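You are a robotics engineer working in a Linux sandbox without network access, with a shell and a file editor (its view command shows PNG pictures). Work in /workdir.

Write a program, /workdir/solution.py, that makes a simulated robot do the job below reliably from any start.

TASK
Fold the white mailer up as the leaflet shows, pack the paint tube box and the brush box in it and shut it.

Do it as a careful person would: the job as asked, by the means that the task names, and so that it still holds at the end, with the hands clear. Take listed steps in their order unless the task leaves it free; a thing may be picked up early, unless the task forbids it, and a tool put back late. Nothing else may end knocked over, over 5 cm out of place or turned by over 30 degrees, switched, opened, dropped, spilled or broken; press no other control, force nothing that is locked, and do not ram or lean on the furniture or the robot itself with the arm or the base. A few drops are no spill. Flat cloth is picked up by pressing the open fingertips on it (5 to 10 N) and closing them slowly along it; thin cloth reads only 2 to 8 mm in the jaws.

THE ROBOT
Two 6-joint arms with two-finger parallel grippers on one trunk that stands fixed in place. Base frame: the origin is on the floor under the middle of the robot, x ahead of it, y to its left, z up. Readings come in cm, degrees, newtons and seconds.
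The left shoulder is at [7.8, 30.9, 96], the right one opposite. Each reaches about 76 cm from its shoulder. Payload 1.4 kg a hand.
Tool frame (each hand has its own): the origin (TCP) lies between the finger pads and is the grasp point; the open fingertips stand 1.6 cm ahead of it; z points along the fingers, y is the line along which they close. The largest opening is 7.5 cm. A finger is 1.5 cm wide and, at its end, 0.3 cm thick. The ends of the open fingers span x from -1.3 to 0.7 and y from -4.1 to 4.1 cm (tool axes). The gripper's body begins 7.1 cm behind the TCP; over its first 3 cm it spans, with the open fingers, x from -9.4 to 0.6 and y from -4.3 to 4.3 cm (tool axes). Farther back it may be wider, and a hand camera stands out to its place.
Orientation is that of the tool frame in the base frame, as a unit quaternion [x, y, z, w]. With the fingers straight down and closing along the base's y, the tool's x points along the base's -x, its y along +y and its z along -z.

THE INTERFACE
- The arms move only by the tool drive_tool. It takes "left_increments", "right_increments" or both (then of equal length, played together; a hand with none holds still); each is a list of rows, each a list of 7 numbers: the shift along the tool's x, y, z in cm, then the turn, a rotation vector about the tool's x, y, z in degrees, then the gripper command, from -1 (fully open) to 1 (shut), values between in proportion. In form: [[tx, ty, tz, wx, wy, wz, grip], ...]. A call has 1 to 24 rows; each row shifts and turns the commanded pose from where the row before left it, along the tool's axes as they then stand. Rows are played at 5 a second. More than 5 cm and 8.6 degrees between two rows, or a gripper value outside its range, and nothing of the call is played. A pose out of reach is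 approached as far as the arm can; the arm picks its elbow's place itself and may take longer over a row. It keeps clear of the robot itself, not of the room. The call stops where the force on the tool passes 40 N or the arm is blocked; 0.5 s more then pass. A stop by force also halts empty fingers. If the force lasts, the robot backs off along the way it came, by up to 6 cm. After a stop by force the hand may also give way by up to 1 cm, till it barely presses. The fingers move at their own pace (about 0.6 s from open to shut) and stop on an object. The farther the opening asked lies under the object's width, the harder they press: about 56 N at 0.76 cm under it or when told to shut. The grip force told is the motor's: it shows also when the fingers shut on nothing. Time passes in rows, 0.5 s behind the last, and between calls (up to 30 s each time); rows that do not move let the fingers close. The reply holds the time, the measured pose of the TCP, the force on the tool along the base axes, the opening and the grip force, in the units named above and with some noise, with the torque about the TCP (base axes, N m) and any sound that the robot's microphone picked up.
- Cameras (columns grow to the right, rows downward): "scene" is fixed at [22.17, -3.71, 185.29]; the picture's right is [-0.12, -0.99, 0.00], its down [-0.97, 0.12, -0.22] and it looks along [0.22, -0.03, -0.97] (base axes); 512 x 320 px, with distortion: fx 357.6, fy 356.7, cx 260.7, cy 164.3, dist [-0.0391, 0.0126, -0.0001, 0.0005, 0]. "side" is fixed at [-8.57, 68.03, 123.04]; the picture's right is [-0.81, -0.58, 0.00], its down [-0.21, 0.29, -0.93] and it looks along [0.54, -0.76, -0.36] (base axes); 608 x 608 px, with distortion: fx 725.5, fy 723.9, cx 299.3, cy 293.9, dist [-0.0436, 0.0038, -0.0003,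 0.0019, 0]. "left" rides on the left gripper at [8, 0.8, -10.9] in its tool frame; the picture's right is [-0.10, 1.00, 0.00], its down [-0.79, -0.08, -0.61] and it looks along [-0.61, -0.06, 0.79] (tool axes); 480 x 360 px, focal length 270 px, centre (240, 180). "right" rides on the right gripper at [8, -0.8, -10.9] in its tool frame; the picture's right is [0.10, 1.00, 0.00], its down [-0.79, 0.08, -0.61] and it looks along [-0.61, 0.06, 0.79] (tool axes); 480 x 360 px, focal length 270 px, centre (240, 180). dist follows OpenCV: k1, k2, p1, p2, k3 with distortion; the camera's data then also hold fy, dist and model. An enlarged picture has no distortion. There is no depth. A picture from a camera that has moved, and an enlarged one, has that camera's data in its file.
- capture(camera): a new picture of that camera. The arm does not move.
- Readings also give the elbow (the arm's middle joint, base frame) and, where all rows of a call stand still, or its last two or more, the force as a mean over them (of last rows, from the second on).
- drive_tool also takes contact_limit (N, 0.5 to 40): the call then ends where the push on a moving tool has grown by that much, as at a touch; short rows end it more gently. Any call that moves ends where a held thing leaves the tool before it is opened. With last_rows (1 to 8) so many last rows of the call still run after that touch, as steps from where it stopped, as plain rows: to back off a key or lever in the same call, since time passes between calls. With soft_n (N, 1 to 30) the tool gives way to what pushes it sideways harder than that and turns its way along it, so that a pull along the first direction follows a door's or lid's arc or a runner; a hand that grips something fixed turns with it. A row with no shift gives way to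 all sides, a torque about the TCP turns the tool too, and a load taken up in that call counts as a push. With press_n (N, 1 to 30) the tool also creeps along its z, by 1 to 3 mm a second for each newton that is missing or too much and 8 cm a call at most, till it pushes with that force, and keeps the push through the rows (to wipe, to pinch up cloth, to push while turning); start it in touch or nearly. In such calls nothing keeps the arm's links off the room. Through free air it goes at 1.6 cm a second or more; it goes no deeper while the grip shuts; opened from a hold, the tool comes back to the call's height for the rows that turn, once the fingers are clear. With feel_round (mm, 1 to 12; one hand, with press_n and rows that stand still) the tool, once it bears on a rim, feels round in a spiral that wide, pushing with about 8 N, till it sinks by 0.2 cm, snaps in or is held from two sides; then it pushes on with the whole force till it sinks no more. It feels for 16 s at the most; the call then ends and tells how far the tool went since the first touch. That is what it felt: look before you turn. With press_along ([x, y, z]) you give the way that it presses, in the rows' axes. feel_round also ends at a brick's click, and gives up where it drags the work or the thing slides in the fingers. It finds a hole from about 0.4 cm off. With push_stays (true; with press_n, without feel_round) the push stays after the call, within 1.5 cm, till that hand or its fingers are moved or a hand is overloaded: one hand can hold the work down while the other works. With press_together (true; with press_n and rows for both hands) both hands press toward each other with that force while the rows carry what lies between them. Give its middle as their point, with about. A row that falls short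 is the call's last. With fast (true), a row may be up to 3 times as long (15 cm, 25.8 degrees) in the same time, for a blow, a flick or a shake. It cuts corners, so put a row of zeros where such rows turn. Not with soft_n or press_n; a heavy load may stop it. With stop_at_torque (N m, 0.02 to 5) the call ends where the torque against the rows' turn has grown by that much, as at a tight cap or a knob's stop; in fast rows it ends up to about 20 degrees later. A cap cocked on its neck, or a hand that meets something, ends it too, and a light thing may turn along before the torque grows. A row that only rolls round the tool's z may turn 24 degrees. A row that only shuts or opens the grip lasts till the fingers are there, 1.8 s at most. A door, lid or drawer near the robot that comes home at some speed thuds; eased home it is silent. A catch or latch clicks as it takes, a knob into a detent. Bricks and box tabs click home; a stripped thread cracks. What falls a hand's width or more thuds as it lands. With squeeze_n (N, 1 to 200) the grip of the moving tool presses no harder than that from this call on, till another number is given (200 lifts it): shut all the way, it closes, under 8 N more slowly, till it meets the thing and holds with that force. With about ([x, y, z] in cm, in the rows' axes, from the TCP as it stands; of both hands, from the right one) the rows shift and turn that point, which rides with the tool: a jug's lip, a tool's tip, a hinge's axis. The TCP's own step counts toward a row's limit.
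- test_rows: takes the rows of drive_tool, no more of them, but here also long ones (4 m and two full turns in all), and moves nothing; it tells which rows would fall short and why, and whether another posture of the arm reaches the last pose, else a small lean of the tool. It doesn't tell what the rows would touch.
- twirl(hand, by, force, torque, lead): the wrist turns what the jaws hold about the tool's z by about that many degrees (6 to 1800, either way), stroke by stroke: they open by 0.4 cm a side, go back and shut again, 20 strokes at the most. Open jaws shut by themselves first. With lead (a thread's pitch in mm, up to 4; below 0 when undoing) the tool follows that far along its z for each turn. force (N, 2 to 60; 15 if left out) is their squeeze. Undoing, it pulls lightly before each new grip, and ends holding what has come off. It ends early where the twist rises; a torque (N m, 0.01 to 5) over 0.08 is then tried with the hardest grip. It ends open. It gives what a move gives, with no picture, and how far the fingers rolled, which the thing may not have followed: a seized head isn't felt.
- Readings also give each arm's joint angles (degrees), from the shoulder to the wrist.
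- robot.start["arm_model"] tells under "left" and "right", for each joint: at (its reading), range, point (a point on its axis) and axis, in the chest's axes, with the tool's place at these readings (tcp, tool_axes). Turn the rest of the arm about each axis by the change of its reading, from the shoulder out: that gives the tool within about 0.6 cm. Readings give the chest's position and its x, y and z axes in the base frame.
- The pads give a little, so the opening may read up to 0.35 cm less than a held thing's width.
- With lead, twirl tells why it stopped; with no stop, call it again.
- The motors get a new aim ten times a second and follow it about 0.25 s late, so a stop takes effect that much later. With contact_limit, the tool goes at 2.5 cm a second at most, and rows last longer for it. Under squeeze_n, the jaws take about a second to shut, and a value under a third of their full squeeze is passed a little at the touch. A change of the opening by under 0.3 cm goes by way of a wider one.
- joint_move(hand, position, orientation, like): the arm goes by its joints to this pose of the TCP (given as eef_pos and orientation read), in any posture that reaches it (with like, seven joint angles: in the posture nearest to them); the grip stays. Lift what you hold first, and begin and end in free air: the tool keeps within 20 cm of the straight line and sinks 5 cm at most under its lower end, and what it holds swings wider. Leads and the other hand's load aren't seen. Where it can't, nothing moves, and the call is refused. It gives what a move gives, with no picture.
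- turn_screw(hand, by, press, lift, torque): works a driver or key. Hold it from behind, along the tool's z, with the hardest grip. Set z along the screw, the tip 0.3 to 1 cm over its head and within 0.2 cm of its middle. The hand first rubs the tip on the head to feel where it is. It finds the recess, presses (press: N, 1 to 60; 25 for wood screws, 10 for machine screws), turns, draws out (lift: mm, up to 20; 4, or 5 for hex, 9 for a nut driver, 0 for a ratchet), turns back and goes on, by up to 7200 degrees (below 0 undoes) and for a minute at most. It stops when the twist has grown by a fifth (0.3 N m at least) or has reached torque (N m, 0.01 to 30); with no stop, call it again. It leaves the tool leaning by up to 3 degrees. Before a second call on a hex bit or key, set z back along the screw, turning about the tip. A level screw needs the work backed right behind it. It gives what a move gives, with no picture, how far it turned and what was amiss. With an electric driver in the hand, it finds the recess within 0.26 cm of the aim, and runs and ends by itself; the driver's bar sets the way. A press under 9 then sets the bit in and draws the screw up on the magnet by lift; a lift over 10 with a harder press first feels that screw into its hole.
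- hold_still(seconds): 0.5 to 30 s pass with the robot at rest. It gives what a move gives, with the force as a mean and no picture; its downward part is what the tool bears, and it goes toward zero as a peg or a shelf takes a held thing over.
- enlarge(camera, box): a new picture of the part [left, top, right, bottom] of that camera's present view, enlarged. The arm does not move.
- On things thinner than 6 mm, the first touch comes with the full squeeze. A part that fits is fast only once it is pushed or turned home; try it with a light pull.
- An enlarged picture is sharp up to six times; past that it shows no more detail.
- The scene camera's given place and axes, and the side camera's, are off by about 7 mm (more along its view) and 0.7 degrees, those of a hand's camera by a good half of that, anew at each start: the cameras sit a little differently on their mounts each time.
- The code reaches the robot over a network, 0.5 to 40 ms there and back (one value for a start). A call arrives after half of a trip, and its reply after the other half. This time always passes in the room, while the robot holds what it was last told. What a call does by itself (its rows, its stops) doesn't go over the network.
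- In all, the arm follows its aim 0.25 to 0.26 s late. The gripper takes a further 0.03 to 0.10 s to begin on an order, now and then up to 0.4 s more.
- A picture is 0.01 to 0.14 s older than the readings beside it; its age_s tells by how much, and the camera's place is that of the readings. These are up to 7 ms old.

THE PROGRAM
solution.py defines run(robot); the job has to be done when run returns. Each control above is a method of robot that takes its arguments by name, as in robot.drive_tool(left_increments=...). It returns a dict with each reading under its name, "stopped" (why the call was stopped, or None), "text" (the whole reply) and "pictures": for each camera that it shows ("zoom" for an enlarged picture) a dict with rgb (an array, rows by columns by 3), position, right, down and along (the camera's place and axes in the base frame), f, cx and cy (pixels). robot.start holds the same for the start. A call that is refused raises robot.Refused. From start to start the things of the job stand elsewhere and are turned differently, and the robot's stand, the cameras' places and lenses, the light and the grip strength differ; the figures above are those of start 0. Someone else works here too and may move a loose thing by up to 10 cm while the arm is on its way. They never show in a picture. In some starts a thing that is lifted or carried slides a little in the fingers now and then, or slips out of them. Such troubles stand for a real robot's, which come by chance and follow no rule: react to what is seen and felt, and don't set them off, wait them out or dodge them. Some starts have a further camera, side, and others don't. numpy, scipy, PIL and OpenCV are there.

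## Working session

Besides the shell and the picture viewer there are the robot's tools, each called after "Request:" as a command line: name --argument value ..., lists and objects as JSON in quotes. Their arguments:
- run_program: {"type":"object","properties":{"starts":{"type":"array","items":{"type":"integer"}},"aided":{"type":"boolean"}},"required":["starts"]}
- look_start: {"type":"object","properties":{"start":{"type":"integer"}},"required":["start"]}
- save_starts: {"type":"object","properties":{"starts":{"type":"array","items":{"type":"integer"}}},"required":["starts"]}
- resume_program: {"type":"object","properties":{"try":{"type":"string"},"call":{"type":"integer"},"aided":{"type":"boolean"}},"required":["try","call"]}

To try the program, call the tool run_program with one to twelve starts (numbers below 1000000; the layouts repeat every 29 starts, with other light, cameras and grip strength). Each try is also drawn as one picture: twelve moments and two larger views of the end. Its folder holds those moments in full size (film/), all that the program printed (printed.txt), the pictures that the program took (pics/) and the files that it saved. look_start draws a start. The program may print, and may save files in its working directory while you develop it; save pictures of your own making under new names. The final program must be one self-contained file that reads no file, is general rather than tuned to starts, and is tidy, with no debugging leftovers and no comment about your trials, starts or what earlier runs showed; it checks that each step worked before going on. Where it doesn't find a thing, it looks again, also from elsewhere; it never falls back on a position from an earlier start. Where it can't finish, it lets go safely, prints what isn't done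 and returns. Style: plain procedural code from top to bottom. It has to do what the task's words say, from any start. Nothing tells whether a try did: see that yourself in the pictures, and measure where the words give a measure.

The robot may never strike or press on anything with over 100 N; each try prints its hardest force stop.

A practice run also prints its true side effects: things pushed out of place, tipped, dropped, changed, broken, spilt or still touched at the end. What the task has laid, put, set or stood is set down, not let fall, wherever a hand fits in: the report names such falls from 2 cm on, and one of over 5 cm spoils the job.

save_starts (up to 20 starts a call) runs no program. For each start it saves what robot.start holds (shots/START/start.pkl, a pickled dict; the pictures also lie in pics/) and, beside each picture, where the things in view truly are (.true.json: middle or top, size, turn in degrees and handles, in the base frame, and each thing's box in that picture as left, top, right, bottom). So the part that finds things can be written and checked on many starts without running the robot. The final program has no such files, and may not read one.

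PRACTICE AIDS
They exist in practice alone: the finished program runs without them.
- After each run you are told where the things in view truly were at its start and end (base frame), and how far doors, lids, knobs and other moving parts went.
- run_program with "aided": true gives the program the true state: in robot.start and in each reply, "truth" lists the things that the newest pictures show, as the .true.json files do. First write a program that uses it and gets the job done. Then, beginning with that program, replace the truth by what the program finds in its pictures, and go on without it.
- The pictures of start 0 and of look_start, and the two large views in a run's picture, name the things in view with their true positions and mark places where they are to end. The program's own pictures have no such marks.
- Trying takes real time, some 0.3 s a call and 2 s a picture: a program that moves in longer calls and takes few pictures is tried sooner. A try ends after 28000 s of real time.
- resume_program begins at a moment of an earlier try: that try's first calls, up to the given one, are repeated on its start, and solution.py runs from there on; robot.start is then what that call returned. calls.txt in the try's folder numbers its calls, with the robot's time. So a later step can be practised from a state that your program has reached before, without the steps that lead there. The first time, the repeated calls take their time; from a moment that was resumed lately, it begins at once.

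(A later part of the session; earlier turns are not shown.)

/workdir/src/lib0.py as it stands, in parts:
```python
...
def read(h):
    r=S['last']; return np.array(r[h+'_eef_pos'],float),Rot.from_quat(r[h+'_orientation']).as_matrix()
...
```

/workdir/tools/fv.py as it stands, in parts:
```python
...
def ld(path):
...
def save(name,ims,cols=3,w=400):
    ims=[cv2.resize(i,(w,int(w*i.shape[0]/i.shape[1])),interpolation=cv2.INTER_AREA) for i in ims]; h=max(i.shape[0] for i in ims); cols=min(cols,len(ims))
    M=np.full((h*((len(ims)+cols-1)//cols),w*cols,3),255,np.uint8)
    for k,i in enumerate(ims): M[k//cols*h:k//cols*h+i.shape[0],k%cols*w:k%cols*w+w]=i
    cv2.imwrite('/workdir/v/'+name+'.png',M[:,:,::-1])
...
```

```bash
cd /workdir && for d in runs/07[0125]_start* runs/069_start*; do echo -n "$(basename $d) "; grep -m1 "fold_tuck:6" $d/trace.txt | sed -E 's/^[0-9]+ fold_tuck:6 l//; s/ r \[.*\|/|/; s/\|.*@/@/' | tr '\n' ' '; grep -m1 "fold_tuck:13" $d/trace.txt | sed -E 's/^[0-9]+ fold_tuck:13 l//; s/ r \[.*\|/|/; s/\|.*@/@/' ; echo; done | grep -v '^$' | grep '\['
```

```text
070_start58  [-1.6  8.7  4.6] e[-0.6  0.4 -0.3] F[ 0  1 10] g1.13@41.0 6.5 y-7 t0  [-1.6  8.6  4.6] e[-0.6  0.3 -0.3] F[-1  2 12] g1.13@40.9 6.5 y-8 t0
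070_start59  [-1.4  8.5  4.7] e[-0.4  0.2 -0.2] F[-2  2 11] g1.14@40.1 6.7 y-7 t0  [-1.5  8.3  4.6] e[-0.5  0.  -0.2] F[-1  1 11] g1.14@39.8 6.6 y-9 t0
070_start61  [-1.   8.8  4.8] e[-0.   0.5 -0.1] F[-2  1 11] g1.18@39.8 6.4 y-8 t0  [-1.   8.7  4.7] e[-0.   0.4 -0.1] F[-1  0 11] g1.18@39.8 6.3 y-8 t0
070_start62  [-1.4  8.4  4.7] e[-0.4  0.1 -0.1] F[ 0  1 12] g1.17@40.3 6.6 y-7 t0  [-1.4  8.4  4.8] e[-0.4  0.1 -0.1] F[ 0  2 11] g1.16@40.2 6.6 y-7 t0
070_start63  [-1.7  8.7  4.7] e[-0.7  0.4 -0.2] F[-1  2 12] g1.16@39.8 7.1 y-6 t0  [-1.7  8.6  4.7] e[-0.7  0.3 -0.2] F[-1  2 11] g1.16@39.7 7.0 y-7 t0
070_start64  [-3.1  9.6  2.1] e[-2.1  1.3 -2.8] F[0 0 0] g1.08@40.8 6.1 y-7 t0  [-3.1  9.6  2.1] e[-2.1  1.3 -2.8] F[-1 -1  0] g1.08@40.8 6.4 y-5 t0
070_start65  [-1.3  8.6  4.7] e[-0.3  0.3 -0.2] F[-1  1  9] g1.15@40.9 6.6 y-7 t0  [-1.3  8.6  4.6] e[-0.3  0.3 -0.2] F[ 0  2 10] g1.15@40.7 6.6 y-8 t0
070_start70  [-1.5  8.4  4.7] e[-0.5  0.1 -0.2] F[-1  1 11] g1.14@38.9 6.7 y-6 t0  [-1.5  8.3  4.7] e[-0.5  0.  -0.2] F[ 0  3 12] g1.14@38.9 6.6 y-6 t0
070_start75  [-1.3  8.4  4.7] e[-0.3  0.1 -0.2] F[-1  2 11] g1.17@40.3 6.3 y-7 t0  [-1.3  8.4  4.7] e[-0.3  0.1 -0.2] F[ 0  1 10] g1.17@40.2 6.2 y-8 t0
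070_start89  [-1.5  8.3  4.6] e[-0.5  0.  -0.3] F[-1 -1  9] g1.17@41.7 6.9 y-6 t0  [-1.5  8.3  4.6] e[-0.5  0.  -0.3] F[-1  1 10] g1.17@41.5 6.8 y-7 t0
071_start59  [-1.1  8.6  4.7] e[-0.1  0.3 -0.2] F[ 0  1 10] g1.12@40.1 6.8 y-7 t0  [-1.1  8.6  4.7] e[-0.1  0.3 -0.2] F[-1  1 11] g1.12@40.0 6.7 y-7 t0
071_start60  [-1.1  8.3  4.6] e[-0.1  0.  -0.3] F[ 0  1 10] g1.13@41.7 6.8 y-6 t0  [-1.1  8.3  4.6] e[-0.1 -0.  -0.3] F[ 0  1 10] g1.13@41.5 6.7 y-7 t0
071_start62  [-1.3  8.6  4.7] e[-0.3  0.3 -0.2] F[-1  3 12] g1.12@40.3 6.6 y-7 t0  [-1.3  8.4  4.7] e[-0.3  0.1 -0.2] F[-1  1 12] g1.13@40.2 6.5 y-7 t0
071_start66  [-1.5  8.7  4.7] e[-0.5  0.4 -0.2] F[-1  1  9] g1.14@40.8 6.4 y-7 t0  [-1.5  8.5  4.7] e[-0.5  0.2 -0.2] F[ 0  2 10] g1.14@40.7 6.3 y-8 t0
071_start68  [-1.5  8.6  4.8] e[-0.5  0.3 -0.1] F[-2  3 13] g1.13@40.1 7.3 y-6 t0  [-1.4  8.5  4.7] e[-0.4  0.2 -0.2] F[-1  2 12] g1.13@40.0 7.2 y-7 t0
071_start69  [-1.3  8.4  4.7] e[-0.3  0.1 -0.2] F[ 0  2 10] g1.12@40.5 6.2 y-8 t0  [-1.3  8.4  4.7] e[-0.3  0.1 -0.2] F[ 0  1 12] g1.14@40.3 6.2 y-9 t0
071_start70  [-1.5  8.4  4.6] e[-0.5  0.1 -0.2] F[-1  2 12] g1.10@39.1 6.7 y-6 t0  [-1.4  8.3  4.7] e[-0.4  0.  -0.2] F[-1  1 11] g1.10@39.1 6.6 y-5 t0
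071_start71  [-1.5  8.8  4.6] e[-0.5  0.5 -0.3] F[ 0  0 10] g1.16@41.3 6.8 y-7 t0  [-1.6  8.8  4.6] e[-0.6  0.5 -0.3] F[-1  1 10] g1.16@41.1 6.8 y-9 t0
071_start73  [-1.4  8.6  4.6] e[-0.4  0.3 -0.3] F[-1  4 14] g1.17@40.4 7.3 y-6 t0  [-1.4  8.5  4.6] e[-0.4  0.2 -0.3] F[-1  1 12] g1.17@40.4 7.2 y-6 t0
071_start75  [-1.3  8.4  4.7] e[-0.3  0.1 -0.2] F[-1  0 10] g1.17@40.4 6.5 y-6 t0  [-1.3  8.3  4.7] e[-0.3  0.  -0.2] F[-1  2 11] g1.17@40.4 6.4 y-7 t0
072_start59  [-1.3  8.5  4.7] e[-0.3  0.2 -0.2] F[ 0  2 12] g1.13@40.0 6.9 y-7 t0  [-1.3  8.5  4.7] e[-0.3  0.2 -0.2] F[-1  1 12] g1.13@39.9 6.8 y-8 t0
072_start67  [-1.4  8.6  4.6] e[-0.4  0.3 -0.3] F[-1  2 12] g1.09@40.0 6.6 y-7 t0  [-1.4  8.5  4.6] e[-0.4  0.2 -0.3] F[-1  2 12] g1.10@40.0 6.5 y-7 t0
072_start69  [-1.4  8.3  4.7] e[-0.4  0.  -0.2] F[-1  1 11] g1.14@40.6 6.3 y-7 t0  [-1.4  8.3  4.7] e[-0.4 -0.  -0.2] F[-1  2 12] g1.12@40.4 6.2 y-9 t0
072_start72  [-1.4  8.4  4.8] e[-0.4  0.1 -0. ] F[-1  1 12] g1.22@39.1 6.5 y-7 t0  [-1.4  8.3  4.8] e[-0.4  0.  -0.1] F[-1  2 12] g1.22@39.0 6.5 y-7 t0
072_start74  [-1.4  8.6  4.6] e[-0.4  0.3 -0.3] F[-1  2 10] g1.20@40.2 6.3 y-7 t0  [-1.4  8.5  4.6] e[-0.4  0.2 -0.3] F[-1  1 10] g1.20@40.1 6.2 y-8 t0
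072_start75  [-1.6  8.3  4.6] e[-0.6 -0.  -0.3] F[ 0  1 10] g1.12@40.6 6.4 y-7 t0  [-1.6  8.3  4.6] e[-0.6 -0.  -0.3] F[-1  0 10] g1.12@40.6 6.3 y-7 t0
072_start77  [-1.4  8.6  4.6] e[-0.4  0.3 -0.3] F[-1  3 12] g1.15@40.8 6.3 y-7 t0  [-1.4  8.5  4.6] e[-0.4  0.2 -0.3] F[-1  2 12] g1.15@40.7 6.3 y-7 t0
072_start89  [-1.8  8.6  4.6] e[-0.8  0.3 -0.3] F[0 1 8] g1.19@41.9 7.3 y-6 t0  [-1.8  8.6  4.6] e[-0.8  0.3 -0.3] F[0 2 9] g1.19@41.7 7.3 y-8 t0
072_start90  [-1.3  8.5  4.7] e[-0.3  0.2 -0.2] F[-2  1 12] g1.13@39.5 6.9 y-7 t0  [-1.3  8.4  4.7] e[-0.3  0.1 -0.2] F[ 0  1 11] g1.13@39.5 6.9 y-8 t0
075_start103  [-1.6  8.5  4.6] e[-0.6  0.2 -0.3] F[-2  3 11] g1.11@40.0 7.0 y-7 t0  [-1.5  8.4  4.6] e[-0.5  0.1 -0.3] F[-2  2 12] g1.12@39.8 6.9 y-8 t0
075_start76  [-1.5  8.5  4.7] e[-0.5  0.2 -0.1] F[ 0  1 10] g1.18@40.2 6.7 y-7 t0  [-1.5  8.4  4.7] e[-0.5  0.1 -0.1] F[ 0  1 11] g1.18@40.1 6.7 y-7 t0
075_start87  [-1.3  8.8  4.5] e[-0.3  0.5 -0.4] F[ 0  0 10] g1.13@40.5 6.7 y-7 t0  [-1.4  8.7  4.5] e[-0.4  0.4 -0.4] F[0 2 9] g1.13@40.5 6.6 y-7 t0
075_start88  [-1.7  8.8  4.5] e[-0.7  0.5 -0.4] F[-1  1  9] g1.09@40.2 6.6 y-7 t0  [-1.7  8.7  4.5] e[-0.7  0.4 -0.4] F[ 0  2 10] g1.09@40.1 6.5 y-7 t0
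075_start91  [-1.2  8.6  4.7] e[-0.2  0.3 -0.2] F[-1  2 12] g1.17@40.3 6.6 y-7 t0  [-1.2  8.5  4.7] e[-0.2  0.2 -0.2] F[-1  2 11] g1.18@40.2 6.5 y-8 t0
075_start92  [-1.4  8.6  4.7] e[-0.4  0.3 -0.1] F[-1  3 11] g1.20@39.9 6.7 y-6 t0  [-1.4  8.5  4.7] e[-0.4  0.2 -0.1] F[-1  3 12] g1.20@39.8 6.6 y-6 t0
075_start93  [-1.3  8.6  4.7] e[-0.3  0.3 -0.2] F[-2  2 12] g1.17@40.4 6.4 y-7 t0  [-1.3  8.6  4.7] e[-0.3  0.3 -0.2] F[ 0  2 11] g1.17@40.3 6.3 y-8 t0
075_start94  [-1.9  8.9  3.7] e[-0.9  0.6 -1.2] F[0 0 5] g1.38@41.2 6.9 y-4 t18  [-2.1  9.3  3.3] e[-1.1  1.  -1.5] F[0 1 6] g1.21@41.2 7.8 y-4 t17
075_start95  [-1.4  8.5  4.6] e[-0.4  0.2 -0.3] F[ 0  1 10] g1.17@40.8 7.1 y-6 t0  [-1.5  8.5  4.6] e[-0.5  0.2 -0.3] F[ 0  1 11] g1.17@40.7 7.0 y-7 t0
075_start96  [-1.5  8.3  4.5] e[-0.5  0.  -0.3] F[ 0  1 10] g1.13@40.1 6.2 y-8 t0  [-1.5  8.3  4.5] e[-0.5 -0.  -0.3] F[ 0  1 10] g1.13@40.0 6.2 y-8 t0
075_start97  [-1.5  8.4  4.4] e[-0.5  0.1 -0.5] F[ 0  1 11] g1.22@39.9 7.2 y-6 t0  [-1.5  8.4  4.4] e[-0.5  0.1 -0.5] F[ 0  1 10] g1.26@40.0 7.2 y-6 t0
069_start30  [-1.4  8.7  4.6] e[-0.4  0.4 -0.3] F[-1  2 11] g1.15@39.9 6.8 y-7 t0  [-1.4  8.6  4.6] e[-0.4  0.3 -0.3] F[ 0  1 10] g1.15@39.9 6.7 y-7 t0
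069_start32  [-1.5  8.4  4.8] e[-0.5  0.1 -0.1] F[-2  1 12] g1.12@39.9 7.1 y-7 t0  [-1.5  8.3  4.8] e[-0.5  0.  -0.1] F[-1  1 11] g1.12@39.8 7.0 y-7 t0
069_start33  [-1.5  8.7  4.8] e[-0.5  0.4 -0.1] F[ 0  1 10] g1.11@40.3 6.5 y-7 t0  [-1.5  8.6  4.8] e[-0.5  0.3 -0.1] F[ 0  1 10] g1.11@40.3 6.5 y-7 t0
069_start35  [-1.3  8.5  4.7] e[-0.3  0.2 -0.2] F[ 0  1 10] g1.12@40.6 6.6 y-7 t0  [-1.3  8.4  4.7] e[-0.3  0.1 -0.2] F[-1  0 11] g1.14@40.6 6.5 y-7 t0
069_start37  [-1.5  8.4  4.5] e[-0.5  0.1 -0.3] F[0 0 9] g1.13@41.3 6.7 y-6 t0  [-1.5  8.4  4.5] e[-0.5  0.1 -0.4] F[1 1 9] g1.13@41.2 6.7 y-7 t0
069_start38  [-1.5  8.7  4.6] e[-0.5  0.4 -0.3] F[ 0  1 11] g1.12@39.9 6.2 y-7 t0  [-1.5  8.6  4.6] e[-0.5  0.3 -0.3] F[-1  1 12] g1.12@39.9 6.2 y-7 t0
069_start39  [-1.2  8.5  4.7] e[-0.2  0.2 -0.2] F[-1  2 12] g1.13@39.7 6.9 y-6 t0  [-1.2  8.4  4.7] e[-0.2  0.1 -0.2] F[-2  2 12] g1.13@39.7 6.9 y-6 t0
069_start40  [-1.5  8.5  4.7] e[-0.5  0.2 -0.2] F[ 0  1 11] g1.14@40.3 7.0 y-7 t0  [-1.5  8.4  4.7] e[-0.5  0.1 -0.2] F[ 0  1 11] g1.14@40.1 6.9 y-8 t0
069_start43  [-1.4  8.8  4.8] e[-0.4  0.5 -0.1] F[-1  2 10] g1.13@38.9 6.8 y-6 t0  [-1.4  8.7  4.8] e[-0.4  0.4 -0.1] F[ 0  2 10] g1.14@38.9 6.8 y-7 t0
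069_start44  [-1.3  8.7  4.6] e[-0.3  0.4 -0.3] F[-1  2 12] g1.11@41.3 6.9 y-6 t0  [-1.3  8.6  4.6] e[-0.3  0.3 -0.2] F[-1  3 10] g1.11@41.2 6.7 y-7 t0
069_start47  [-1.1  8.6  4.8] e[-0.1  0.3 -0.1] F[-1  2 11] g1.15@40.2 6.6 y-8 t0  [-1.2  8.5  4.8] e[-0.2  0.2 -0.1] F[ 0  2 12] g1.15@40.2 6.6 y-8 t0
```

```bash
cd /workdir && export OMP_NUM_THREADS=1 && python3 - <<'E'
import sys; sys.argv=['x']
exec(open('tools/fv.py').read())
ims=[]
for t in ('d318_fold_tuck3','d326_fold_tuck16'):
    D=ld(f'runs/075_start94/{t}.pkl'); ims+=[v['rgb'] for v in D['views']]
save('a',ims,3,380)
E
cat fin/d_motion.py
```

```text
# ---------------------------------------------------------------- moving
# A target is (place of the fingers' end, tool axes, jaw opening, force to exert) in the base frame;
# a part that is None or left out stays as it was.

OPEN, SHUT = 7.5, 0.0
STIFFNESS = np.array([80, 80, 80, 10, 10, 10.0])  # of the joints, in N m a radian
LAG_UP = np.array([.29, .58, .52, .42, .38, .42])  # how far each joint trails a rising command
LAG_DOWN = np.array([.29, .95, .55, .42, .4, .38])
BULK = np.array([[9, 0, -12], [.6, 4.3, -8], [.6, -4.3, -8], [-9.4, 4.3, -8], [-9.4, -4.3, -8],
                 [-4.45, 0, -13], [-4.45, 0, -17]])  # camera, gripper body and wrist in the tool frame


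def to_box(p):
    return (p - S['box'][0]) @ S['box'][1]


def pose_in_box(pose):
    return to_box(pose[0]), S['box'][1].T @ pose[1]


def tip_of(hand):
    return to_box(now(hand)[0])


def target(tip, R=None, gap=None, force=None):
    """A target given in the box frame."""
    origin, axes = S['box']
    return origin + axes @ tip, None if R is None else axes @ R, gap, None if force is None else axes @ force


def jaws_to(gap):
    return None, None, gap


def turned(goal, point, turn, shift=ZERO):
    """A target turned about a point and shifted, all in the box frame."""
    origin, axes = S['box']
    centre, Q = origin + axes @ point, rot(axes @ turn)
    return centre + Q @ (goal[0] - centre) + axes @ shift, Q @ goal[1], *goal[2:]


def shifted(goal, *shift):
    return turned(goal, ZERO, ZERO, shift)


def backed_off(goal, distance, gap=None):
    return goal[0] - distance * goal[1][:, 2], goal[1], goal[2] if gap is None else gap, ZERO


def room(hand, goal):
    """About how many cm a target leaves to the end of the arm's reach and to the trunk."""
    tip, R = goal[:2]
    q, margin = joints_for(hand, tip, R)
    bulk, forearm = tip + (BULK - TIP) @ R.T, links(hand, q)[0][2] - shoulder(hand)
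    off_trunk = np.hypot(np.maximum(bulk[:, 0] - 13, 0), np.maximum(np.abs(bulk[:, 2] - 90.5) - 1.5, 0))
    off_shoulder = np.hypot(*forearm[:2]) + 1.4 * max(forearm[2] + 4, 0) - 16.8
    return min(margin / 3, off_shoulder, *(off_trunk - [2, 0, 0, 0, 0, 3.5, 3.5]))


def eased(hand, goal):
    """The target, leant just enough toward or from the shoulder to leave room."""
    axis = np.cross(unit((goal[0] - shoulder(hand)) * [1, 1, 0]), UP)
    goals = [(goal[0], rot(axis * lean) @ goal[1], *goal[2:]) for lean in sorted(range(-30, 46, 3), key=abs)]
    return max(goals, key=lambda each: min(room(hand, each), 2.5))


def resync(hand):
    """Take the measured pose for the commanded one, as the robot does after a stop."""
    S[hand].update(command=reading(hand), aim=now(hand), q=joints(hand), lead=np.zeros(6), force=ZERO)


def jacobian(hand, q):
    """Metres that the fingers' end moves for a radian of each joint, a row a joint."""
    tips = np.array([true_pose(hand, q + d, np.zeros(12))[0] for d in np.eye(7, 6, -1) * .01])
    return (tips[1:] - tips[0]) / np.radians(.01) / 100


def waypoints(plan, step, turn, rows):
    """Cut the hands' lists of targets into equally many small steps."""
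    ways = {hand: [(*S[hand]['aim'], S[hand]['gap'], S[hand]['force'])] for hand in plan}
    for k in range(max(map(len, plan.values()))):
        legs, count = {}, rows
        for hand, goals in plan.items():
            start = ways[hand][-1]
            goal = [a if b is None else b for a, b in zip(start, (*goals[min(k, len(goals) - 1)], None, None, None))]
            shift, swing, push = goal[0] - start[0], rvec(start[1].T @ goal[1]), goal[3] - start[3]
            needed = max(np.linalg.norm(shift) / step + np.linalg.norm(push) / 3, np.linalg.norm(swing) / turn)
            legs[hand], count = (start, shift, swing, goal[2], push), max(count, int(np.ceil(needed - 1e-6)))
        for hand, ((tip, R, _, force), shift, swing, gap, push) in legs.items():
            ways[hand] += [(tip + shift * f, R @ rot(swing * f), gap, force + push * f)
                           for f in np.arange(1, count + 1) / count]
    return {hand: way[1:] for hand, way in ways.items()}


def commands(hand, way):
    """What to command so that the soft, trailing joints follow a way and exert its forces."""
    arm = dict(S[hand])
    poses = [(*arm['command'], arm['gap'])]
    arm.update(lead=np.clip(arm['lead'] + arm['q'] - joints(hand), -LAG_DOWN, LAG_UP), q=joints(hand))
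    for tip, R, gap, force in way:
        q, margin = joints_for(hand, tip, R)
        if margin < -25:
            raise RuntimeError(f'the {hand} hand cannot reach its place')
        lead = np.clip(arm['lead'] + 6 * (q - arm['q']), -LAG_DOWN, LAG_UP)
        poses.append((*forward(hand, q + lead + np.degrees(jacobian(hand, q) @ force / STIFFNESS)), gap))
        arm.update(q=q, lead=lead, command=poses[-1][:2], aim=(tip, R), gap=gap, force=force)
    S[hand] = arm
    return poses


def next_rows(poses, start, first, slow):
    """One call's rows from the start poses through the poses from first on, and the pose each row leads to."""
    rows, index, start = {hand: [] for hand in poses}, [], dict(start)
    for i in range(first, min(map(len, poses.values()))):
        moves = {hand: ((each[i][0] - start[hand][0]) @ start[hand][1], rvec(start[hand][1].T @ each[i][1]))
                 for hand, each in poses.items()}
        count = 1 + int(max(max(np.linalg.norm(t) / 4.9, np.linalg.norm(w) / 8.5) for t, w in moves.values()))
        count = min(24, 4 * count) if slow and not index else count
        if index and len(index) + count > 24:
            break
        for hand, (t, w) in moves.items():
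            grip = np.clip(1 - 2 * poses[hand][i][2] / OPEN, -1, 1)
            rows[hand] += [np.r_[rot(-w * k / count) @ t / count, w / count, grip].tolist() for k in range(count)]
            start[hand] = poses[hand][i]
        index += [i] * count
    return rows, index


def go(plan, step=2.5, turn=6, rows=1, hold=0, **options):
    """Move hands together through their targets, in steps of at most so many cm and degrees and at least
    so many rows a target, then hold for some rows. One stop is followed up slowly. Returns what was heard."""
    plan = {hand: goals if isinstance(goals, list) else [goals] for hand, goals in plan.items()}
    ways = waypoints(plan, step, turn, rows)
    poses = {hand: commands(hand, way + way[-1:] * hold) for hand, way in ways.items()}
    start, count = {hand: each[0] for hand, each in poses.items()}, min(map(len, poses.values()))
    first, stopped, heard = 1, False, ''
    while first < count:
        batch, index = next_rows(poses, start, first, stopped)
        reply = S['last'] = S['robot'].drive_tool(**{hand + '_increments': batch[hand] for hand in batch}, **options)
        first, heard = index[-1] + 1, heard + reply['text']
        start = {hand: each[index[-1]] for hand, each in poses.items()}
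        S['upset'] = S['upset'] or bool(reply['stopped']) or 'out of reach' in reply['text']
        if reply['stopped']:
            row = re.search(r'row (\d+)', reply['stopped'])
            if stopped or not row:
                for hand in HANDS:
                    resync(hand)
                break
            first, stopped = index[min(int(row[1]), len(index)) - 1], True
            start = {hand: reading(hand) for hand in HANDS}
            poses = {hand: poses.get(hand, [(*S[hand]['command'], S[hand]['gap'])] * count) for hand in HANDS}
        elif 'out of reach' in reply['text']:
            for hand in plan:
                settle(hand)
            break
    return heard


def settle(hand):
    """Bring the commanded pose back to the hand after it fell short."""
    pose = reading(hand)
    try:
        S['last'] = S['robot'].joint_move(hand=hand, position=pose[0].tolist(),
                                          orientation=list(S['last'][hand + '_orientation']))
    except S['robot'].Refused:
        pass
    resync(hand)
    S[hand]['command'] = pose


def realign(hand):
    """After an upset the commanded pose is known only roughly; a hand in free air shows where it lies."""
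    arm = S[hand]
    (p, R), (aim, Q) = reading(hand), forward(hand, arm['q'])
    free = not arm['force'].any() and (arm['gap'] > SHUT or jaws(hand) < .1)
    if S['upset'] and free and (np.linalg.norm(p - aim) > .45 or np.linalg.norm(rvec(R @ Q.T)) > 1.5):
        arm.update(command=(arm['command'][0] + p - aim, R @ Q.T @ arm['command'][1]), q=joints(hand), aim=now(hand))


def insist(hand, up):
    """Add force till a loaded hand is at its aim or over it. Returns that force in the box frame."""
    up, added = S['box'][1] @ up, ZERO
    for _ in range(2):
        error = S[hand]['aim'][0] - now(hand)[0]
        error -= up * min(0, up @ error)
        if np.linalg.norm(error) < .4:
            break
        J = jacobian(hand, S[hand]['q'])
        wanted = added + np.linalg.solve(100 * J.T @ (J / STIFFNESS[:, None]) + .12 * np.eye(3), .75 * error)
        wanted *= min(1, 5 / np.linalg.norm(wanted))
        go({hand: (None, None, None, S[hand]['force'] + wanted - added)}, rows=2)
        added = wanted
    return added @ S['box'][1]


def wait(seconds):
    S['last'] = S['robot'].hold_still(seconds=seconds)
```

View /workdir/v/a.png

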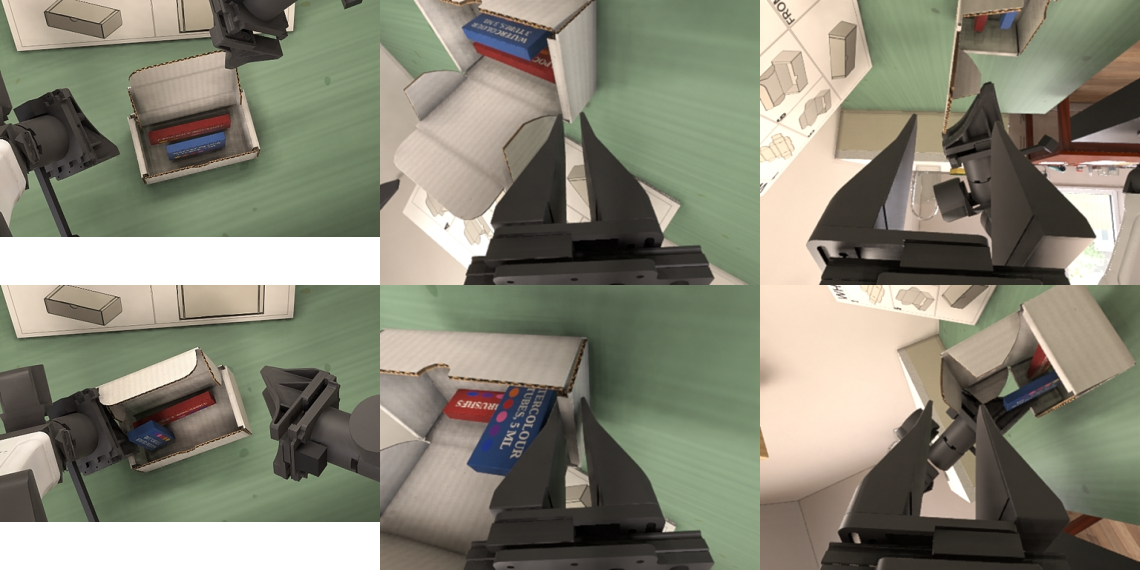

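```bash
cd /workdir && grep -E "calib|fold_side|change_hands|roll_side" runs/075_start60/log.txt | cut -c1-200 | head -30; grep -E "^[0-9]+ (roll_side|press_rim|fold_side)" runs/075_start60/trace.txt | sed -E 's/ (back|front|[LR][fb]e)=[0-9]+//g' | cut -c1-200 | head -50
```

```text
calib 3 [47.9  7.9 74. ] -21.5  @48.6 7.9 y-21 t0 [-0.7 -0.   0. ] [-0.3 -0.2  0.3] {'scene': 0.048, 'left': 0.04, 'right': 0.035}
== calibrate at call 11, t=12
141 fold_side:15 sc 128/6 moved [-0.8 -0.9] e [-0.9  0.3] -0.5 front 81(81) back 86(85) | back=85 front=81 Lbe=93 Lfe=93 Lin=4 Lout=7 Ltop=4 lid=3 @40.5 -10.3 y-11 t0
151 roll_side:20 TEXT ['heard: click']
== fold_side at call 152, t=256
159 change_hands:8 sc 124/4 moved [0.2 0.6] e [-0.9  0.1] -0.8 front 80(81) back 89(88) | back=88 front=81 Lbe=89 Lfe=89 Lin=97 Lout=90 Ltop=84 Rin=8 @40.4 -10.5 y-11 t3
164 change_hands:16 sc 123/3 moved [-0.1 -0. ] e [-0.7 -0.2] -0.6 | back=88 front=81 Lbe=89 Lfe=89 Lin=97 Lout=90 Ltop=84 Rin=8 @41.6 9.2 y11 t3
== change_hands at call 164, t=268
195 fold_side:15 sc 123/1 moved [-0.8  0.3] e [-0.8 -0.2] -0.5 front 85(80) back 84(86) | back=86 front=80 Lbe=89 Lfe=89 Lin=97 Lout=90 Ltop=84 Rbe=93 Rin=9 Rout=3 Rtop=4 @41.2 9.9 y11 t3
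228 roll_side:20 TEXT ['stopped in row 10 (right hand): the arm was blocked; the commanded pose is now the measured one']
229 roll_side:20 TEXT ['stopped in row 16 (right hand): the arm was blocked; the commanded pose is now the measured one']
  File "solution.py", line 1482, in fold_side
    if roll_side(worker):
  File "solution.py", line 1462, in roll_side
135 fold_side:8 l [ 0.1 20.5  0.7] e[-0.1 -0.   0. ] F[-1 -1  1] g0.03 r [ 6.7 -2.8 13.3] e[-0.1 -0.2 -0.2] F[-1  1 -1] g0.21 | @40.8 -9.8 y-10 t3
136 fold_side:9 l [ 0.  16.5  0.7] e[-0.2 -0.1  0. ] F[2 1 0] g0.03 r [ 6.7 -2.8 13.3] e[-0.1 -0.2 -0.2] F[-1  1  1] g0.21 | @40.8 -9.8 y-10 t3
137 fold_side:10 l [ 0.1 16.6  0.6] e[-0.1 -0.  -0.1] F[0 2 0] g0.03 r [ 4.5 -2.5 11.4] e[-0.3 -0.7  0.2] F[ 0 -2  4] g0.21 | Lin=4 Lout=7 Ltop=4 lid=3 @40.5 -10.3 y-11 t0
138 fold_side:13 l [ 0.1 16.6  0.6] e[-0.1  0.  -0.1] F[ 0  2 -1] g0.03 r [ 4.4 -2.7 10.8] e[-0.3 -0.9 -0.4] F[ 2 -5 18] g0.21 | Lin=4 Lout=7 Ltop=4 lid=3 @40.5 -10.3 y-11 t0
142 fold_side:16 l [ 0.2 17.7  0.6] e[-0.1  0.  -0.1] F[0 1 0] g0.03 r [ 4.7 -1.9 10.9] e[-0.  -0.4 -0.3] F[ 2  3 13] g0.21 | Lin=4 Lout=6 Ltop=4 @40.5 -10.3 y-11 t0
143 roll_side:3 l [0.3 9.3 8.5] e[0.1 0.6 0. ] F[0 2 0] g0.03 r [ 4.6 -1.8 10.8] e[-0.1 -0.3 -0.3] F[ 1  1 14] g0.21 | Lin=6 Lout=74 Ltop=7 @40.5 -10.3 y-11 t0
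144 roll_side:6 l [0.3 7.  5. ] e[ 0.1 -0.1  0.2] F[-1  1  3] g5.09 r [ 4.6 -1.8 10.9] e[-0.1 -0.3 -0.3] F[ 0  1 14] g0.21 | Lin=12 Lout=91 Ltop=63 @40.5 -10.4 y-11 t0
145 roll_side:8 l [0.9 6.  3.3] e[ 0.7 -1.1  1. ] F[-1  1  3] g4.14 r [ 4.6 -1.8 10.9] e[-0.1 -0.3 -0.3] F[ 0  2 14] g0.21 | Lin=31 Lout=90 Ltop=89 @40.5 -10.4 y-11 t0
146 roll_side:11 l [1.1 7.1 3.5] e[ 0.9 -0.8  1. ] F[ 1 -1  2] g0.96 r [ 4.6 -1.9 10.9] e[-0.1 -0.4 -0.3] F[ 1  1 13] g0.21 | Lin=100 Lout=89 Ltop=73 @40.5 -10.4 y-11 t0
147 roll_side:20 l [0.6 7.4 2.8] e[ 0.4 -0.6  1.3] F[-3  2 15] g1.05 r [ 4.6 -1.1 10.8] e[-0.1 -0.4 -0.4] F[ 2  1 14] g0.21 | Lin=102 Lout=90 Ltop=70 @40.5 -10.4 y-11 t0
148 roll_side:23 l [1.1 7.8 3.3] e[ 0.9 -0.2  0.8] F[1 1 0] g1.04 r [ 4.6 -1.1 10.9] e[-0.1 -0.4 -0.3] F[ 0  0 14] g0.21 | Lin=103 Lout=90 Ltop=70 @40.5 -10.4 y-11 t0
149 roll_side:25 l [0.7 7.1 3.2] e[ 0.5 -0.7  0.8] F[0 1 1] g3.03 r [ 4.6 -1.1 10.9] e[-0.1 -0.4 -0.3] F[ 2  1 13] g0.21 | Lin=78 Lout=86 Ltop=63 @40.5 -10.4 y-11 t0
150 roll_side:11 l [0.8 7.8 3.2] e[ 0.6 -0.1  0.7] F[ 2 -2  0] g0.87 r [ 4.6 -1.1 10.9] e[-0.1 -0.4 -0.3] F[ 1  1 14] g0.21 | Lin=114 Lout=90 Ltop=66 @40.5 -10.4 y-11 t0
151 roll_side:20 l [0.  7.7 1.6] e[-0.2 -0.3  0.1] F[ 1  0 14] g0.96 r [ 4.6 -1.  10.9] e[-0.1 -0.4 -0.3] F[ 2  0 13] g0.21 | Lin=98 Lout=90 Ltop=83 @40.5 -10.4 y-11 t0
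152 roll_side:23 l [0.7 8.  2.2] e[ 0.5 -0.   0.5] F[0 0 3] g0.95 r [ 4.6 -1.  10.9] e[-0.1 -0.4 -0.3] F[ 1  0 14] g0.21 | Lin=98 Lout=90 Ltop=83 @40.5 -10.4 y-11 t0
189 fold_side:8 l [-0.2  7.9  3.7] e[-0.6  0.2 -0.2] F[ 0 -1  0] g0.90 r [  0.5 -20.5   0.8] e[0.3 0.  0.1] F[0 1 1] g0.00 | Lin=97 Lout=90 Ltop=84 Rin=6 @40.7 9.4 y10 t5
190 fold_side:9 l [-0.2  7.9  3.7] e[-0.6  0.3 -0.2] F[ 0  0 -1] g0.90 r [  0.  -16.5   0.6] e[-0.2  0.1 -0.1] F[2 0 0] g0.00 | Lin=97 Lout=90 Ltop=84 Rin=6 @40.7 9.4 y10 t5
191 fold_side:10 l [-0.1  8.   1.7] e[-0.5  0.4 -0.1] F[-2  1  4] g0.90 r [  0.1 -16.5   0.6] e[-0.1  0.1 -0.1] F[1 0 0] g0.00 | Lin=97 Lout=90 Ltop=84 Rin=8 Rout=3 Rtop=4 @41.1 9.9 y10 t3
192 fold_side:13 l [-0.4  7.9  1.3] e[-0.7  0.2 -0.5] F[-3  2 12] g0.90 r [  0.1 -16.5   0.6] e[-0.1  0.1 -0.1] F[ 1 -1 -1] g0.00 | Lin=97 Lout=90 Ltop=84 Rin=9 Rout=3 Rtop=4 @41.2 9.9 y11 t3
196 fold_side:16 l [-0.4  7.5  1.4] e[-0.8  0.1 -0.4] F[3 0 6] g0.90 r [  0.8 -16.9   0.6] e[-0.1  0.1 -0.1] F[1 0 0] g0.00 | Lin=97 Lout=90 Ltop=84 Rin=8 Rtop=3 @40.4 9.9 y10 t4
197 roll_side:3 l [-0.5  7.6  1.4] e[-0.8  0.1 -0.4] F[1 0 9] g0.90 r [ 0.3 -9.4  8.6] e[ 0.1 -0.7  0.1] F[-1 -2  0] g0.00 | Lin=97 Lout=90 Ltop=84 Rin=11 Rout=70 Rtop=7 @40.4 9.9 y10 t4
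198 roll_side:6 l [-0.5  7.6  1.4] e[-0.9  0.1 -0.4] F[ 1 -1  8] g0.91 r [ 0.8 -7.1  5.5] e[0.6 0.  0.7] F[0 0 3] g5.07 | Lin=97 Lout=89 Ltop=84 Rin=18 Rout=91 Rtop=78 @40.3 9.9 y10 t3
199 roll_side:8 l [-0.5  7.6  1.4] e[-0.9  0.1 -0.4] F[ 1 -1  9] g0.91 r [ 0.4 -6.6  2.9] e[0.2 0.6 0.6] F[-1 -1  2] g4.12 | Lin=97 Lout=90 Ltop=84 Rin=59 Rout=90 Rtop=88 @40.3 9.9 y10 t2
200 roll_side:11 l [-0.6  7.4  1.4] e[-1.  -0.  -0.4] F[ 2 -2  9] g0.91 r [ 0.4 -7.5  2.6] e[0.2 0.5 0.2] F[ 2  4 -2] g0.90 | Lin=97 Lout=89 Ltop=83 Rin=113 Rout=90 Rtop=67 @40.1 9.8 y10 t1
201 roll_side:20 l [-0.7  6.8  1.4] e[-1.1 -0.1 -0.4] F[ 3 -1  9] g0.92 r [-0.2 -7.7  1.7] e[-0.4  0.3  0.2] F[1 0 9] g0.90 | Lin=98 Lout=89 Ltop=83 Rin=110 Rout=90 Rtop=70 @40.1 9.8 y10 t0
202 roll_side:23 l [-0.7  6.9  1.4] e[-1.1 -0.1 -0.4] F[ 2 -2 10] g0.92 r [ 0.4 -7.9  2.4] e[0.2 0.1 0.6] F[-2  1  2] g0.90 | Lin=97 Lout=89 Ltop=83 Rin=109 Rout=90 Rtop=71 @40.2 9.8 y10 t1
203 roll_side:25 l [-0.7  7.   1.4] e[-1.1  0.  -0.4] F[ 1  0 10] g0.87 r [ 0.3 -7.7  2.5] e[0.1 0.1 0.2] F[ 0  0 -2] g3.00 | Lin=97 Lout=90 Ltop=84 Rin=100 Rout=89 Rtop=66 @40.1 9.8 y10 t2
204 roll_side:11 l [-0.8  6.8  1.4] e[-1.1 -0.1 -0.4] F[ 0 -1 10] g0.88 r [ 0.2 -8.   2.4] e[ 0.   0.  -0.1] F[ 2  4 -2] g0.85 | Lin=97 Lout=89 Ltop=84 Rin=111 Rout=90 Rtop=69 @40.0 9.7 y10 t2
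205 roll_side:20 l [-0.8  6.8  1.4] e[-1.2 -0.2 -0.4] F[ 3 -3  8] g0.95 r [-0.6 -7.8  1.1] e[-0.8  0.2 -0.4] F[ 1  1 12] g0.95 | Lin=97 Lout=89 Ltop=83 Rin=108 Rout=90 Rtop=73 @39.9 9.7 y10 t0
206 roll_side:23 l [-0.8  6.9  1.4] e[-1.2 -0.1 -0.4] F[ 1 -1 12] g0.94 r [ 0.2 -8.   1.7] e[0.  0.  0.6] F[-2  0  4] g0.93 | Lin=97 Lout=89 Ltop=83 Rin=106 Rout=90 Rtop=74 @40.0 9.7 y10 t0
207 roll_side:25 l [-0.8  7.   1.4] e[-1.2  0.  -0.4] F[ 2  0 12] g0.91 r [ 0.2 -7.9  2.4] e[-0.  -0.1  0.1] F[ 0  0 -1] g3.01 | Lin=97 Lout=90 Ltop=84 Rin=105 Rout=90 Rtop=73 @40.0 9.7 y10 t2
208 roll_side:11 l [-0.8  6.9  1.3] e[-1.2 -0.1 -0.4] F[ 0 -2 10] g0.92 r [ 0.  -8.   2.1] e[-0.2 -0.  -0.3] F[2 3 1] g0.87 | Lin=97 Lout=89 Ltop=84 Rin=107 Rout=90 Rtop=74 @39.9 9.6 y10 t2
209 roll_side:20 l [-0.9  6.9  1.3] e[-1.2 -0.2 -0.5] F[ 3 -3  9] g0.95 r [-0.5 -7.8  1.1] e[-0.7  0.2 -0.4] F[1 1 8] g0.94 | Lin=97 Lout=89 Ltop=83 Rin=106 Rout=90 Rtop=75 @39.9 9.6 y10 t0
210 roll_side:23 l [-0.8  7.   1.3] e[-1.2 -0.  -0.4] F[ 0 -1 11] g0.94 r [ 0.1 -7.9  1.6] e[-0.1  0.1  0.5] F[-1  0  3] g0.96 | Lin=97 Lout=89 Ltop=84 Rin=105 Rout=90 Rtop=75 @40.0 9.7 y11 t1
211 roll_side:25 l [-0.8  7.1  1.3] e[-1.2  0.  -0.4] F[ 1  1 11] g0.90 r [ 0.2 -7.9  2.4] e[-0.  -0.1  0.1] F[ 0  0 -1] g3.03 | Lin=96 Lout=90 Ltop=84 Rin=104 Rout=90 Rtop=75 @39.9 9.7 y10 t2
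212 press_rim:4 l [-0.9  6.8  1.3] e[-1.3 -0.2 -0.5] F[ 3 -2  9] g0.96 r [-0.9 -8.1  4.5] e[-1.1 -0.2 -1.2] F[ 2  3 16] g0.87 | Lin=97 Lout=89 Ltop=83 Rin=103 Rout=90 Rtop=78 @39.7 9.5 y9 t0
213 press_rim:5 l [-0.9  6.9  1.3] e[-1.3 -0.2 -0.5] F[ 1  1 10] g0.90 r [ 0.  -8.   6.5] e[-0.2 -0.2 -0.3] F[0 0 0] g2.95 | Lin=96 Lout=90 Ltop=84 Rin=71 Rout=73 Rtop=48 @39.8 9.5 y9 t2
214 roll_side:29 l [-0.9  7.1  1.3] e[-1.3  0.  -0.5] F[ 3 -3  9] g0.97 r [ 0.8 -7.6  5.3] e[0.6 0.2 3. ] F[-5 -2 11] g2.96 | Lin=96 Lout=89 Ltop=84 Rin=74 Rout=78 Rtop=46 @40.1 9.8 y12 t0
215 roll_side:11 l [-0.9  7.1  1.3] e[-1.3  0.1 -0.5] F[ 2 -2 10] g0.97 r [ 1.3 -7.5  5.6] e[1.1 0.4 3.1] F[-5 -1 10] g0.62 | Lin=96 Lout=89 Ltop=84 Rin=116 Rout=90 Rtop=63 @40.1 9.9 y13 t0
216 roll_side:20 l [-0.9  6.7  1.3] e[-1.3  0.1 -0.5] F[ 5 -3  5] g0.97 r [ 0.4 -7.9  4. ] e[0.2 0.1 2.5] F[-6 -2 29] g0.70 | Lin=96 Lout=89 Ltop=84 Rin=109 Rout=90 Rtop=70 @40.1 9.9 y13 t0
217 roll_side:23 l [-0.9  6.7  1.3] e[-1.3  0.1 -0.5] F[-2 -3 12] g0.97 r [ 1.3 -7.9  5.5] e[1.1 0.1 3. ] F[-5 -2  9] g0.70 | Lin=96 Lout=89 Ltop=84 Rin=109 Rout=90 Rtop=69 @40.1 9.9 y13 t0
218 roll_side:25 l [-0.9  6.8  1.3] e[-1.3  0.1 -0.5] F[ 2 -2  8] g0.99 r [ 1.1 -7.8  5.2] e[0.9 0.  2.9] F[-4 -3 10] g3.03 | Lin=96 Lout=89 Ltop=84 Rin=69 Rout=76 Rtop=52 @40.1 9.9 y12 t0
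219 roll_side:11 l [-0.9  6.9  1.3] e[-1.2  0.2 -0.5] F[ 1 -3  9] g1.00 r [ 1.5 -7.8  5.6] e[1.3 0.2 3.1] F[-4 -1  9] g0.63 | Lin=96 Lout=89 Ltop=84 Rin=118 Rout=90 Rtop=62 @40.1 10.0 y13 t0
220 roll_side:20 l [-0.9  6.7  1.3] e[-1.2  0.2 -0.5] F[ 4 -3  5] g1.00 r [ 0.8 -7.8  4.3] e[0.6 0.1 2.8] F[-6 -3 26] g0.70 | Lin=96 Lout=89 Ltop=84 Rin=108 Rout=90 Rtop=69 @40.1 10.0 y13 t0
221 roll_side:23 l [-0.9  6.7  1.3] e[-1.2  0.2 -0.5] F[ 0 -2 12] g1.00 r [ 1.5 -7.9  5.5] e[1.3 0.1 3. ] F[-5 -2  9] g0.70 | Lin=96 Lout=89 Ltop=84 Rin=108 Rout=90 Rtop=69 @40.1 10.0 y13 t0
222 roll_side:25 l [-0.9  6.7  1.3] e[-1.2  0.3 -0.5] F[ 2 -2  8] g0.98 r [ 1.2 -7.8  5.2] e[ 1.  -0.   2.9] F[-5 -2 10] g3.01 | Lin=96 Lout=89 Ltop=84 Rin=70 Rout=77 Rtop=52 @40.0 10.1 y12 t0
223 roll_side:11 l [-0.9  6.7  1.3] e[-1.2  0.3 -0.5] F[ 2 -2 10] g0.98 r [ 1.4 -7.9  5.6] e[1.2 0.1 3.1] F[-3 -1  9] g0.63 | Lin=96 Lout=89 Ltop=84 Rin=120 Rout=90 Rtop=59 @40.1 10.1 y12 t0
224 roll_side:20 l [-0.9  6.7  1.3] e[-1.2  0.3 -0.5] F[ 4 -2  6] g0.98 r [ 1.1 -7.7  4.9] e[0.9 0.3 3.4] F[-9 -3 25] g0.75 | Lin=96 Lout=89 Ltop=84 Rin=104 Rout=90 Rtop=67 @40.1 10.1 y12 t0
225 roll_side:23 l [-0.8  6.7  1.3] e[-1.2  0.3 -0.5] F[ 0  0 12] g0.98 r [ 1.5 -7.9  5.5] e[1.3 0.1 3. ] F[-5 -2 10] g0.76 | Lin=96 Lout=89 Ltop=84 Rin=102 Rout=90 Rtop=67 @40.1 10.1 y12 t0
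226 roll_side:25 l [-0.9  6.7  1.3] e[-1.3  0.3 -0.5] F[ 2 -1  8] g0.93 r [ 1.1 -7.8  5.2] e[0.9 0.  2.9] F[-4 -2 10] g2.98 | Lin=96 Lout=89 Ltop=84 Rin=71 Rout=76 Rtop=51 @40.0 10.2 y12 t0
```

```bash
cd /workdir && cat fin/e_look.py
```

```text
# ---------------------------------------------------------------- looking

STANCES = ((28, 22), (30, 36), (24, 14))  # x and |y| of places high above the table


def stance(hand, k=0):
    x, y = STANCES[k]
    return np.array([x, y * SIDE[hand], 97.0]), pointing(0, 0, 180), OPEN, ZERO


def capture(camera):
    S['last'] = reply = {**S['last'], **S['robot'].capture(camera=camera)}
    return as_view(camera, reply['pictures'][camera])


def close_up(point, radius):
    """An enlarged view of the scene camera round a point of the box frame."""
    (x, y), depth = project(S['overview'], target(point)[0])
    rows, columns = S['overview']['index'].shape
    reach = np.array([columns / rows, 1]) * radius * S['overview']['f'] / depth
    box = np.clip([[x, y] - reach, [x, y] + reach], 0, [columns, rows]).astype(int).ravel().tolist()
    S['last'] = reply = {**S['last'], **S['robot'].enlarge(camera='scene', box=box)}
    return as_view('scene', reply['pictures']['zoom'])


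def set_box(x, y, yaw):
    S['box'] = np.array([x, y, TABLE]), rot(yaw * UP)


def expect(angles):
    S['angles'].update(angles)


def find_blank(view):
    """The flat blank's pose in a view of the scene camera; the arms make way if it doesn't show."""
    for k in range(len(STANCES) + 1):
        view = seated(view)
        learn_tint([view])
        pose = sweep(tinted(view), (np.array([44, 0, TABLE]), np.eye(3)), {}, 26, 60, 1)
        spread = [1, 1, 0, 0, 0, 3] + [0] * len(HINGES)
        pose, _, _, matched, bare = fit([tinted(view)], pose, {}, spread, [[0, 0, 1, 0, 0, 0]])
        if matched > 45 + 4 * bare:
            return pose
        if k < len(STANCES):
            go({hand: stance(hand, k) for hand in HANDS}, step=4, turn=8)
            view = capture('scene')
    raise RuntimeError('the mailer is not to be seen')


def calibrate():
    """Find the blank and use it as a pattern to learn the errors of the arms and the cameras."""
    view = S['overview']
    for attempt in range(3):
        S['box'] = find_blank(view)
        S.setdefault('home', S['box'][0])
        go({hand: stance(hand) for hand in HANDS}, step=4, turn=8)
        views = []
        for v, w, azimuth, tilt, x_azimuth in ((11.5, 9, 90, 15, 130), (12, 6.5, 70, 28, 80), (14, 7, 90, 40, 150)):
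            go({hand: eased(hand, (target([0, v * s, w])[0], pointing(-azimuth * s, tilt, x_azimuth * s), OPEN))
                for hand, s in SIDE.items()}, step=3.5, turn=8)
            view = view if views else close_up([6, 0, 0], 24)
            views += [capture(hand) for hand in HANDS]
        for own in (views[::2], views[1::2]):
            learn_mount(own)
            learn_tint([seated(each) for each in own])
        S['box'], agreeing = learn_arms(views, S['box'])
        for hand in HANDS:
            S[hand]['aim'] = true_pose(hand, S[hand]['q'])
        if agreeing >= 3 - attempt // 2:
            S['scene error'] = fit([tinted(seated(view))], S['box'], {}, np.zeros(6 + len(HINGES)),
                                   [[1, 1, 1, .7, .7, .7]])[2][0]
            S['edge'] = min(table_edge(tinted(seated(S['overview']))), S['home'][0] - 6)
            return
        go({hand: stance(hand) for hand in HANDS}, step=4, turn=8)
        for hand in HANDS:
            S[hand].update(errors=np.zeros(12), aim=true_pose(hand, S[hand]['q'], np.zeros(12)))
        view = capture('scene')
    raise RuntimeError('the hand cameras do not agree on the mailer')


def best_fit(views, poses, guesses, free):
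    """The best fit from some poses and guesses of the angles: score, pose, angles and length on bare table."""
    fits = []
    for (i, pose), (k, guess) in product(enumerate(poses), enumerate(guesses)):
        angles = {**S['angles'], **guess}
        loose = [name.endswith(('outer', 'top', 'inner')) and angles.get(name, 0) < 45 for name in HINGES]
        spread = [8 if name in free else 5 if flat else 2.5 for name, flat in zip(HINGES, loose)]
        play = [[.15] * 3 + [.5] * 3 if view['camera'] in HANDS else [.05] * 3 + [.02] * 3 for view in views]
        pose, angles, _, matched, bare = fit(views, pose, angles, [.6, .6, .15, 1.2, 1.2, 1.5] + spread, play)
        fits.append((matched - 3 * bare - 10 * (i > 0) - 4 * (k > 0), pose, angles, bare))
    return max(fits, key=lambda each: each[0])


def measure(*free, guesses=({},)):
    """Find the mailer's place and the angles of some hinges anew. Returns the views."""
    before = S['box']
    for hand in HANDS:
        realign(hand)
    for reach in (0, 14, 24):
        if reach:
            whole = tinted(seated(capture('scene')))
            S['box'] = sweep(whole, before, S['angles'], reach, 3 * reach, 1)
        views = [tinted(seated(view)) for view in (close_up([3, 0, 3], 17), capture(LEFT), capture(RIGHT))]
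        score, pose, angles, bare = best_fit(views, [S['box'], sweep(views[0], S['box'], S['angles'], 4, 9, .5)],
                                             guesses, free)
        if score > 12 and bare < 10 + score / 10:
            break
    else:
        S['box'] = before
        raise RuntimeError('the mailer is not to be seen as it should be')
    set_box(*pose[0][:2], atan(pose[1][1, 0], pose[1][0, 0]))
    expect({name: angles[name] for name in free})
    if S['holder']:
        retake()
    return views


def retake():
    """Note where along the mailer the holding hand now has it."""
    (tip, R), (old, Q) = pose_in_box(now(S['holder'])), S['grip']
    turn = atan(np.cross(Q[:, 1], R[:, 1])[2], Q[:2, 1] @ R[:2, 1])
    S['grip'] = np.array([old[0] if holds_lid() else tip[0], tip[1], old[2]]), rot(turn * UP) @ Q


def holds_lid():
    return S['grip'][0][2] > 8


def search_item(hand):
    """Look for a hand's item from above, from one place after another."""
    for k in range(len(STANCES)):
        go({hand: stance(hand, k)}, step=4, turn=8, squeeze_n=200)
        for camera in ('scene', hand):
            found = item_in(seated(capture(camera)), hand)
            if found:
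                return found
    raise RuntimeError(f'the {ITEMS[hand]["name"]} is not to be seen')
```

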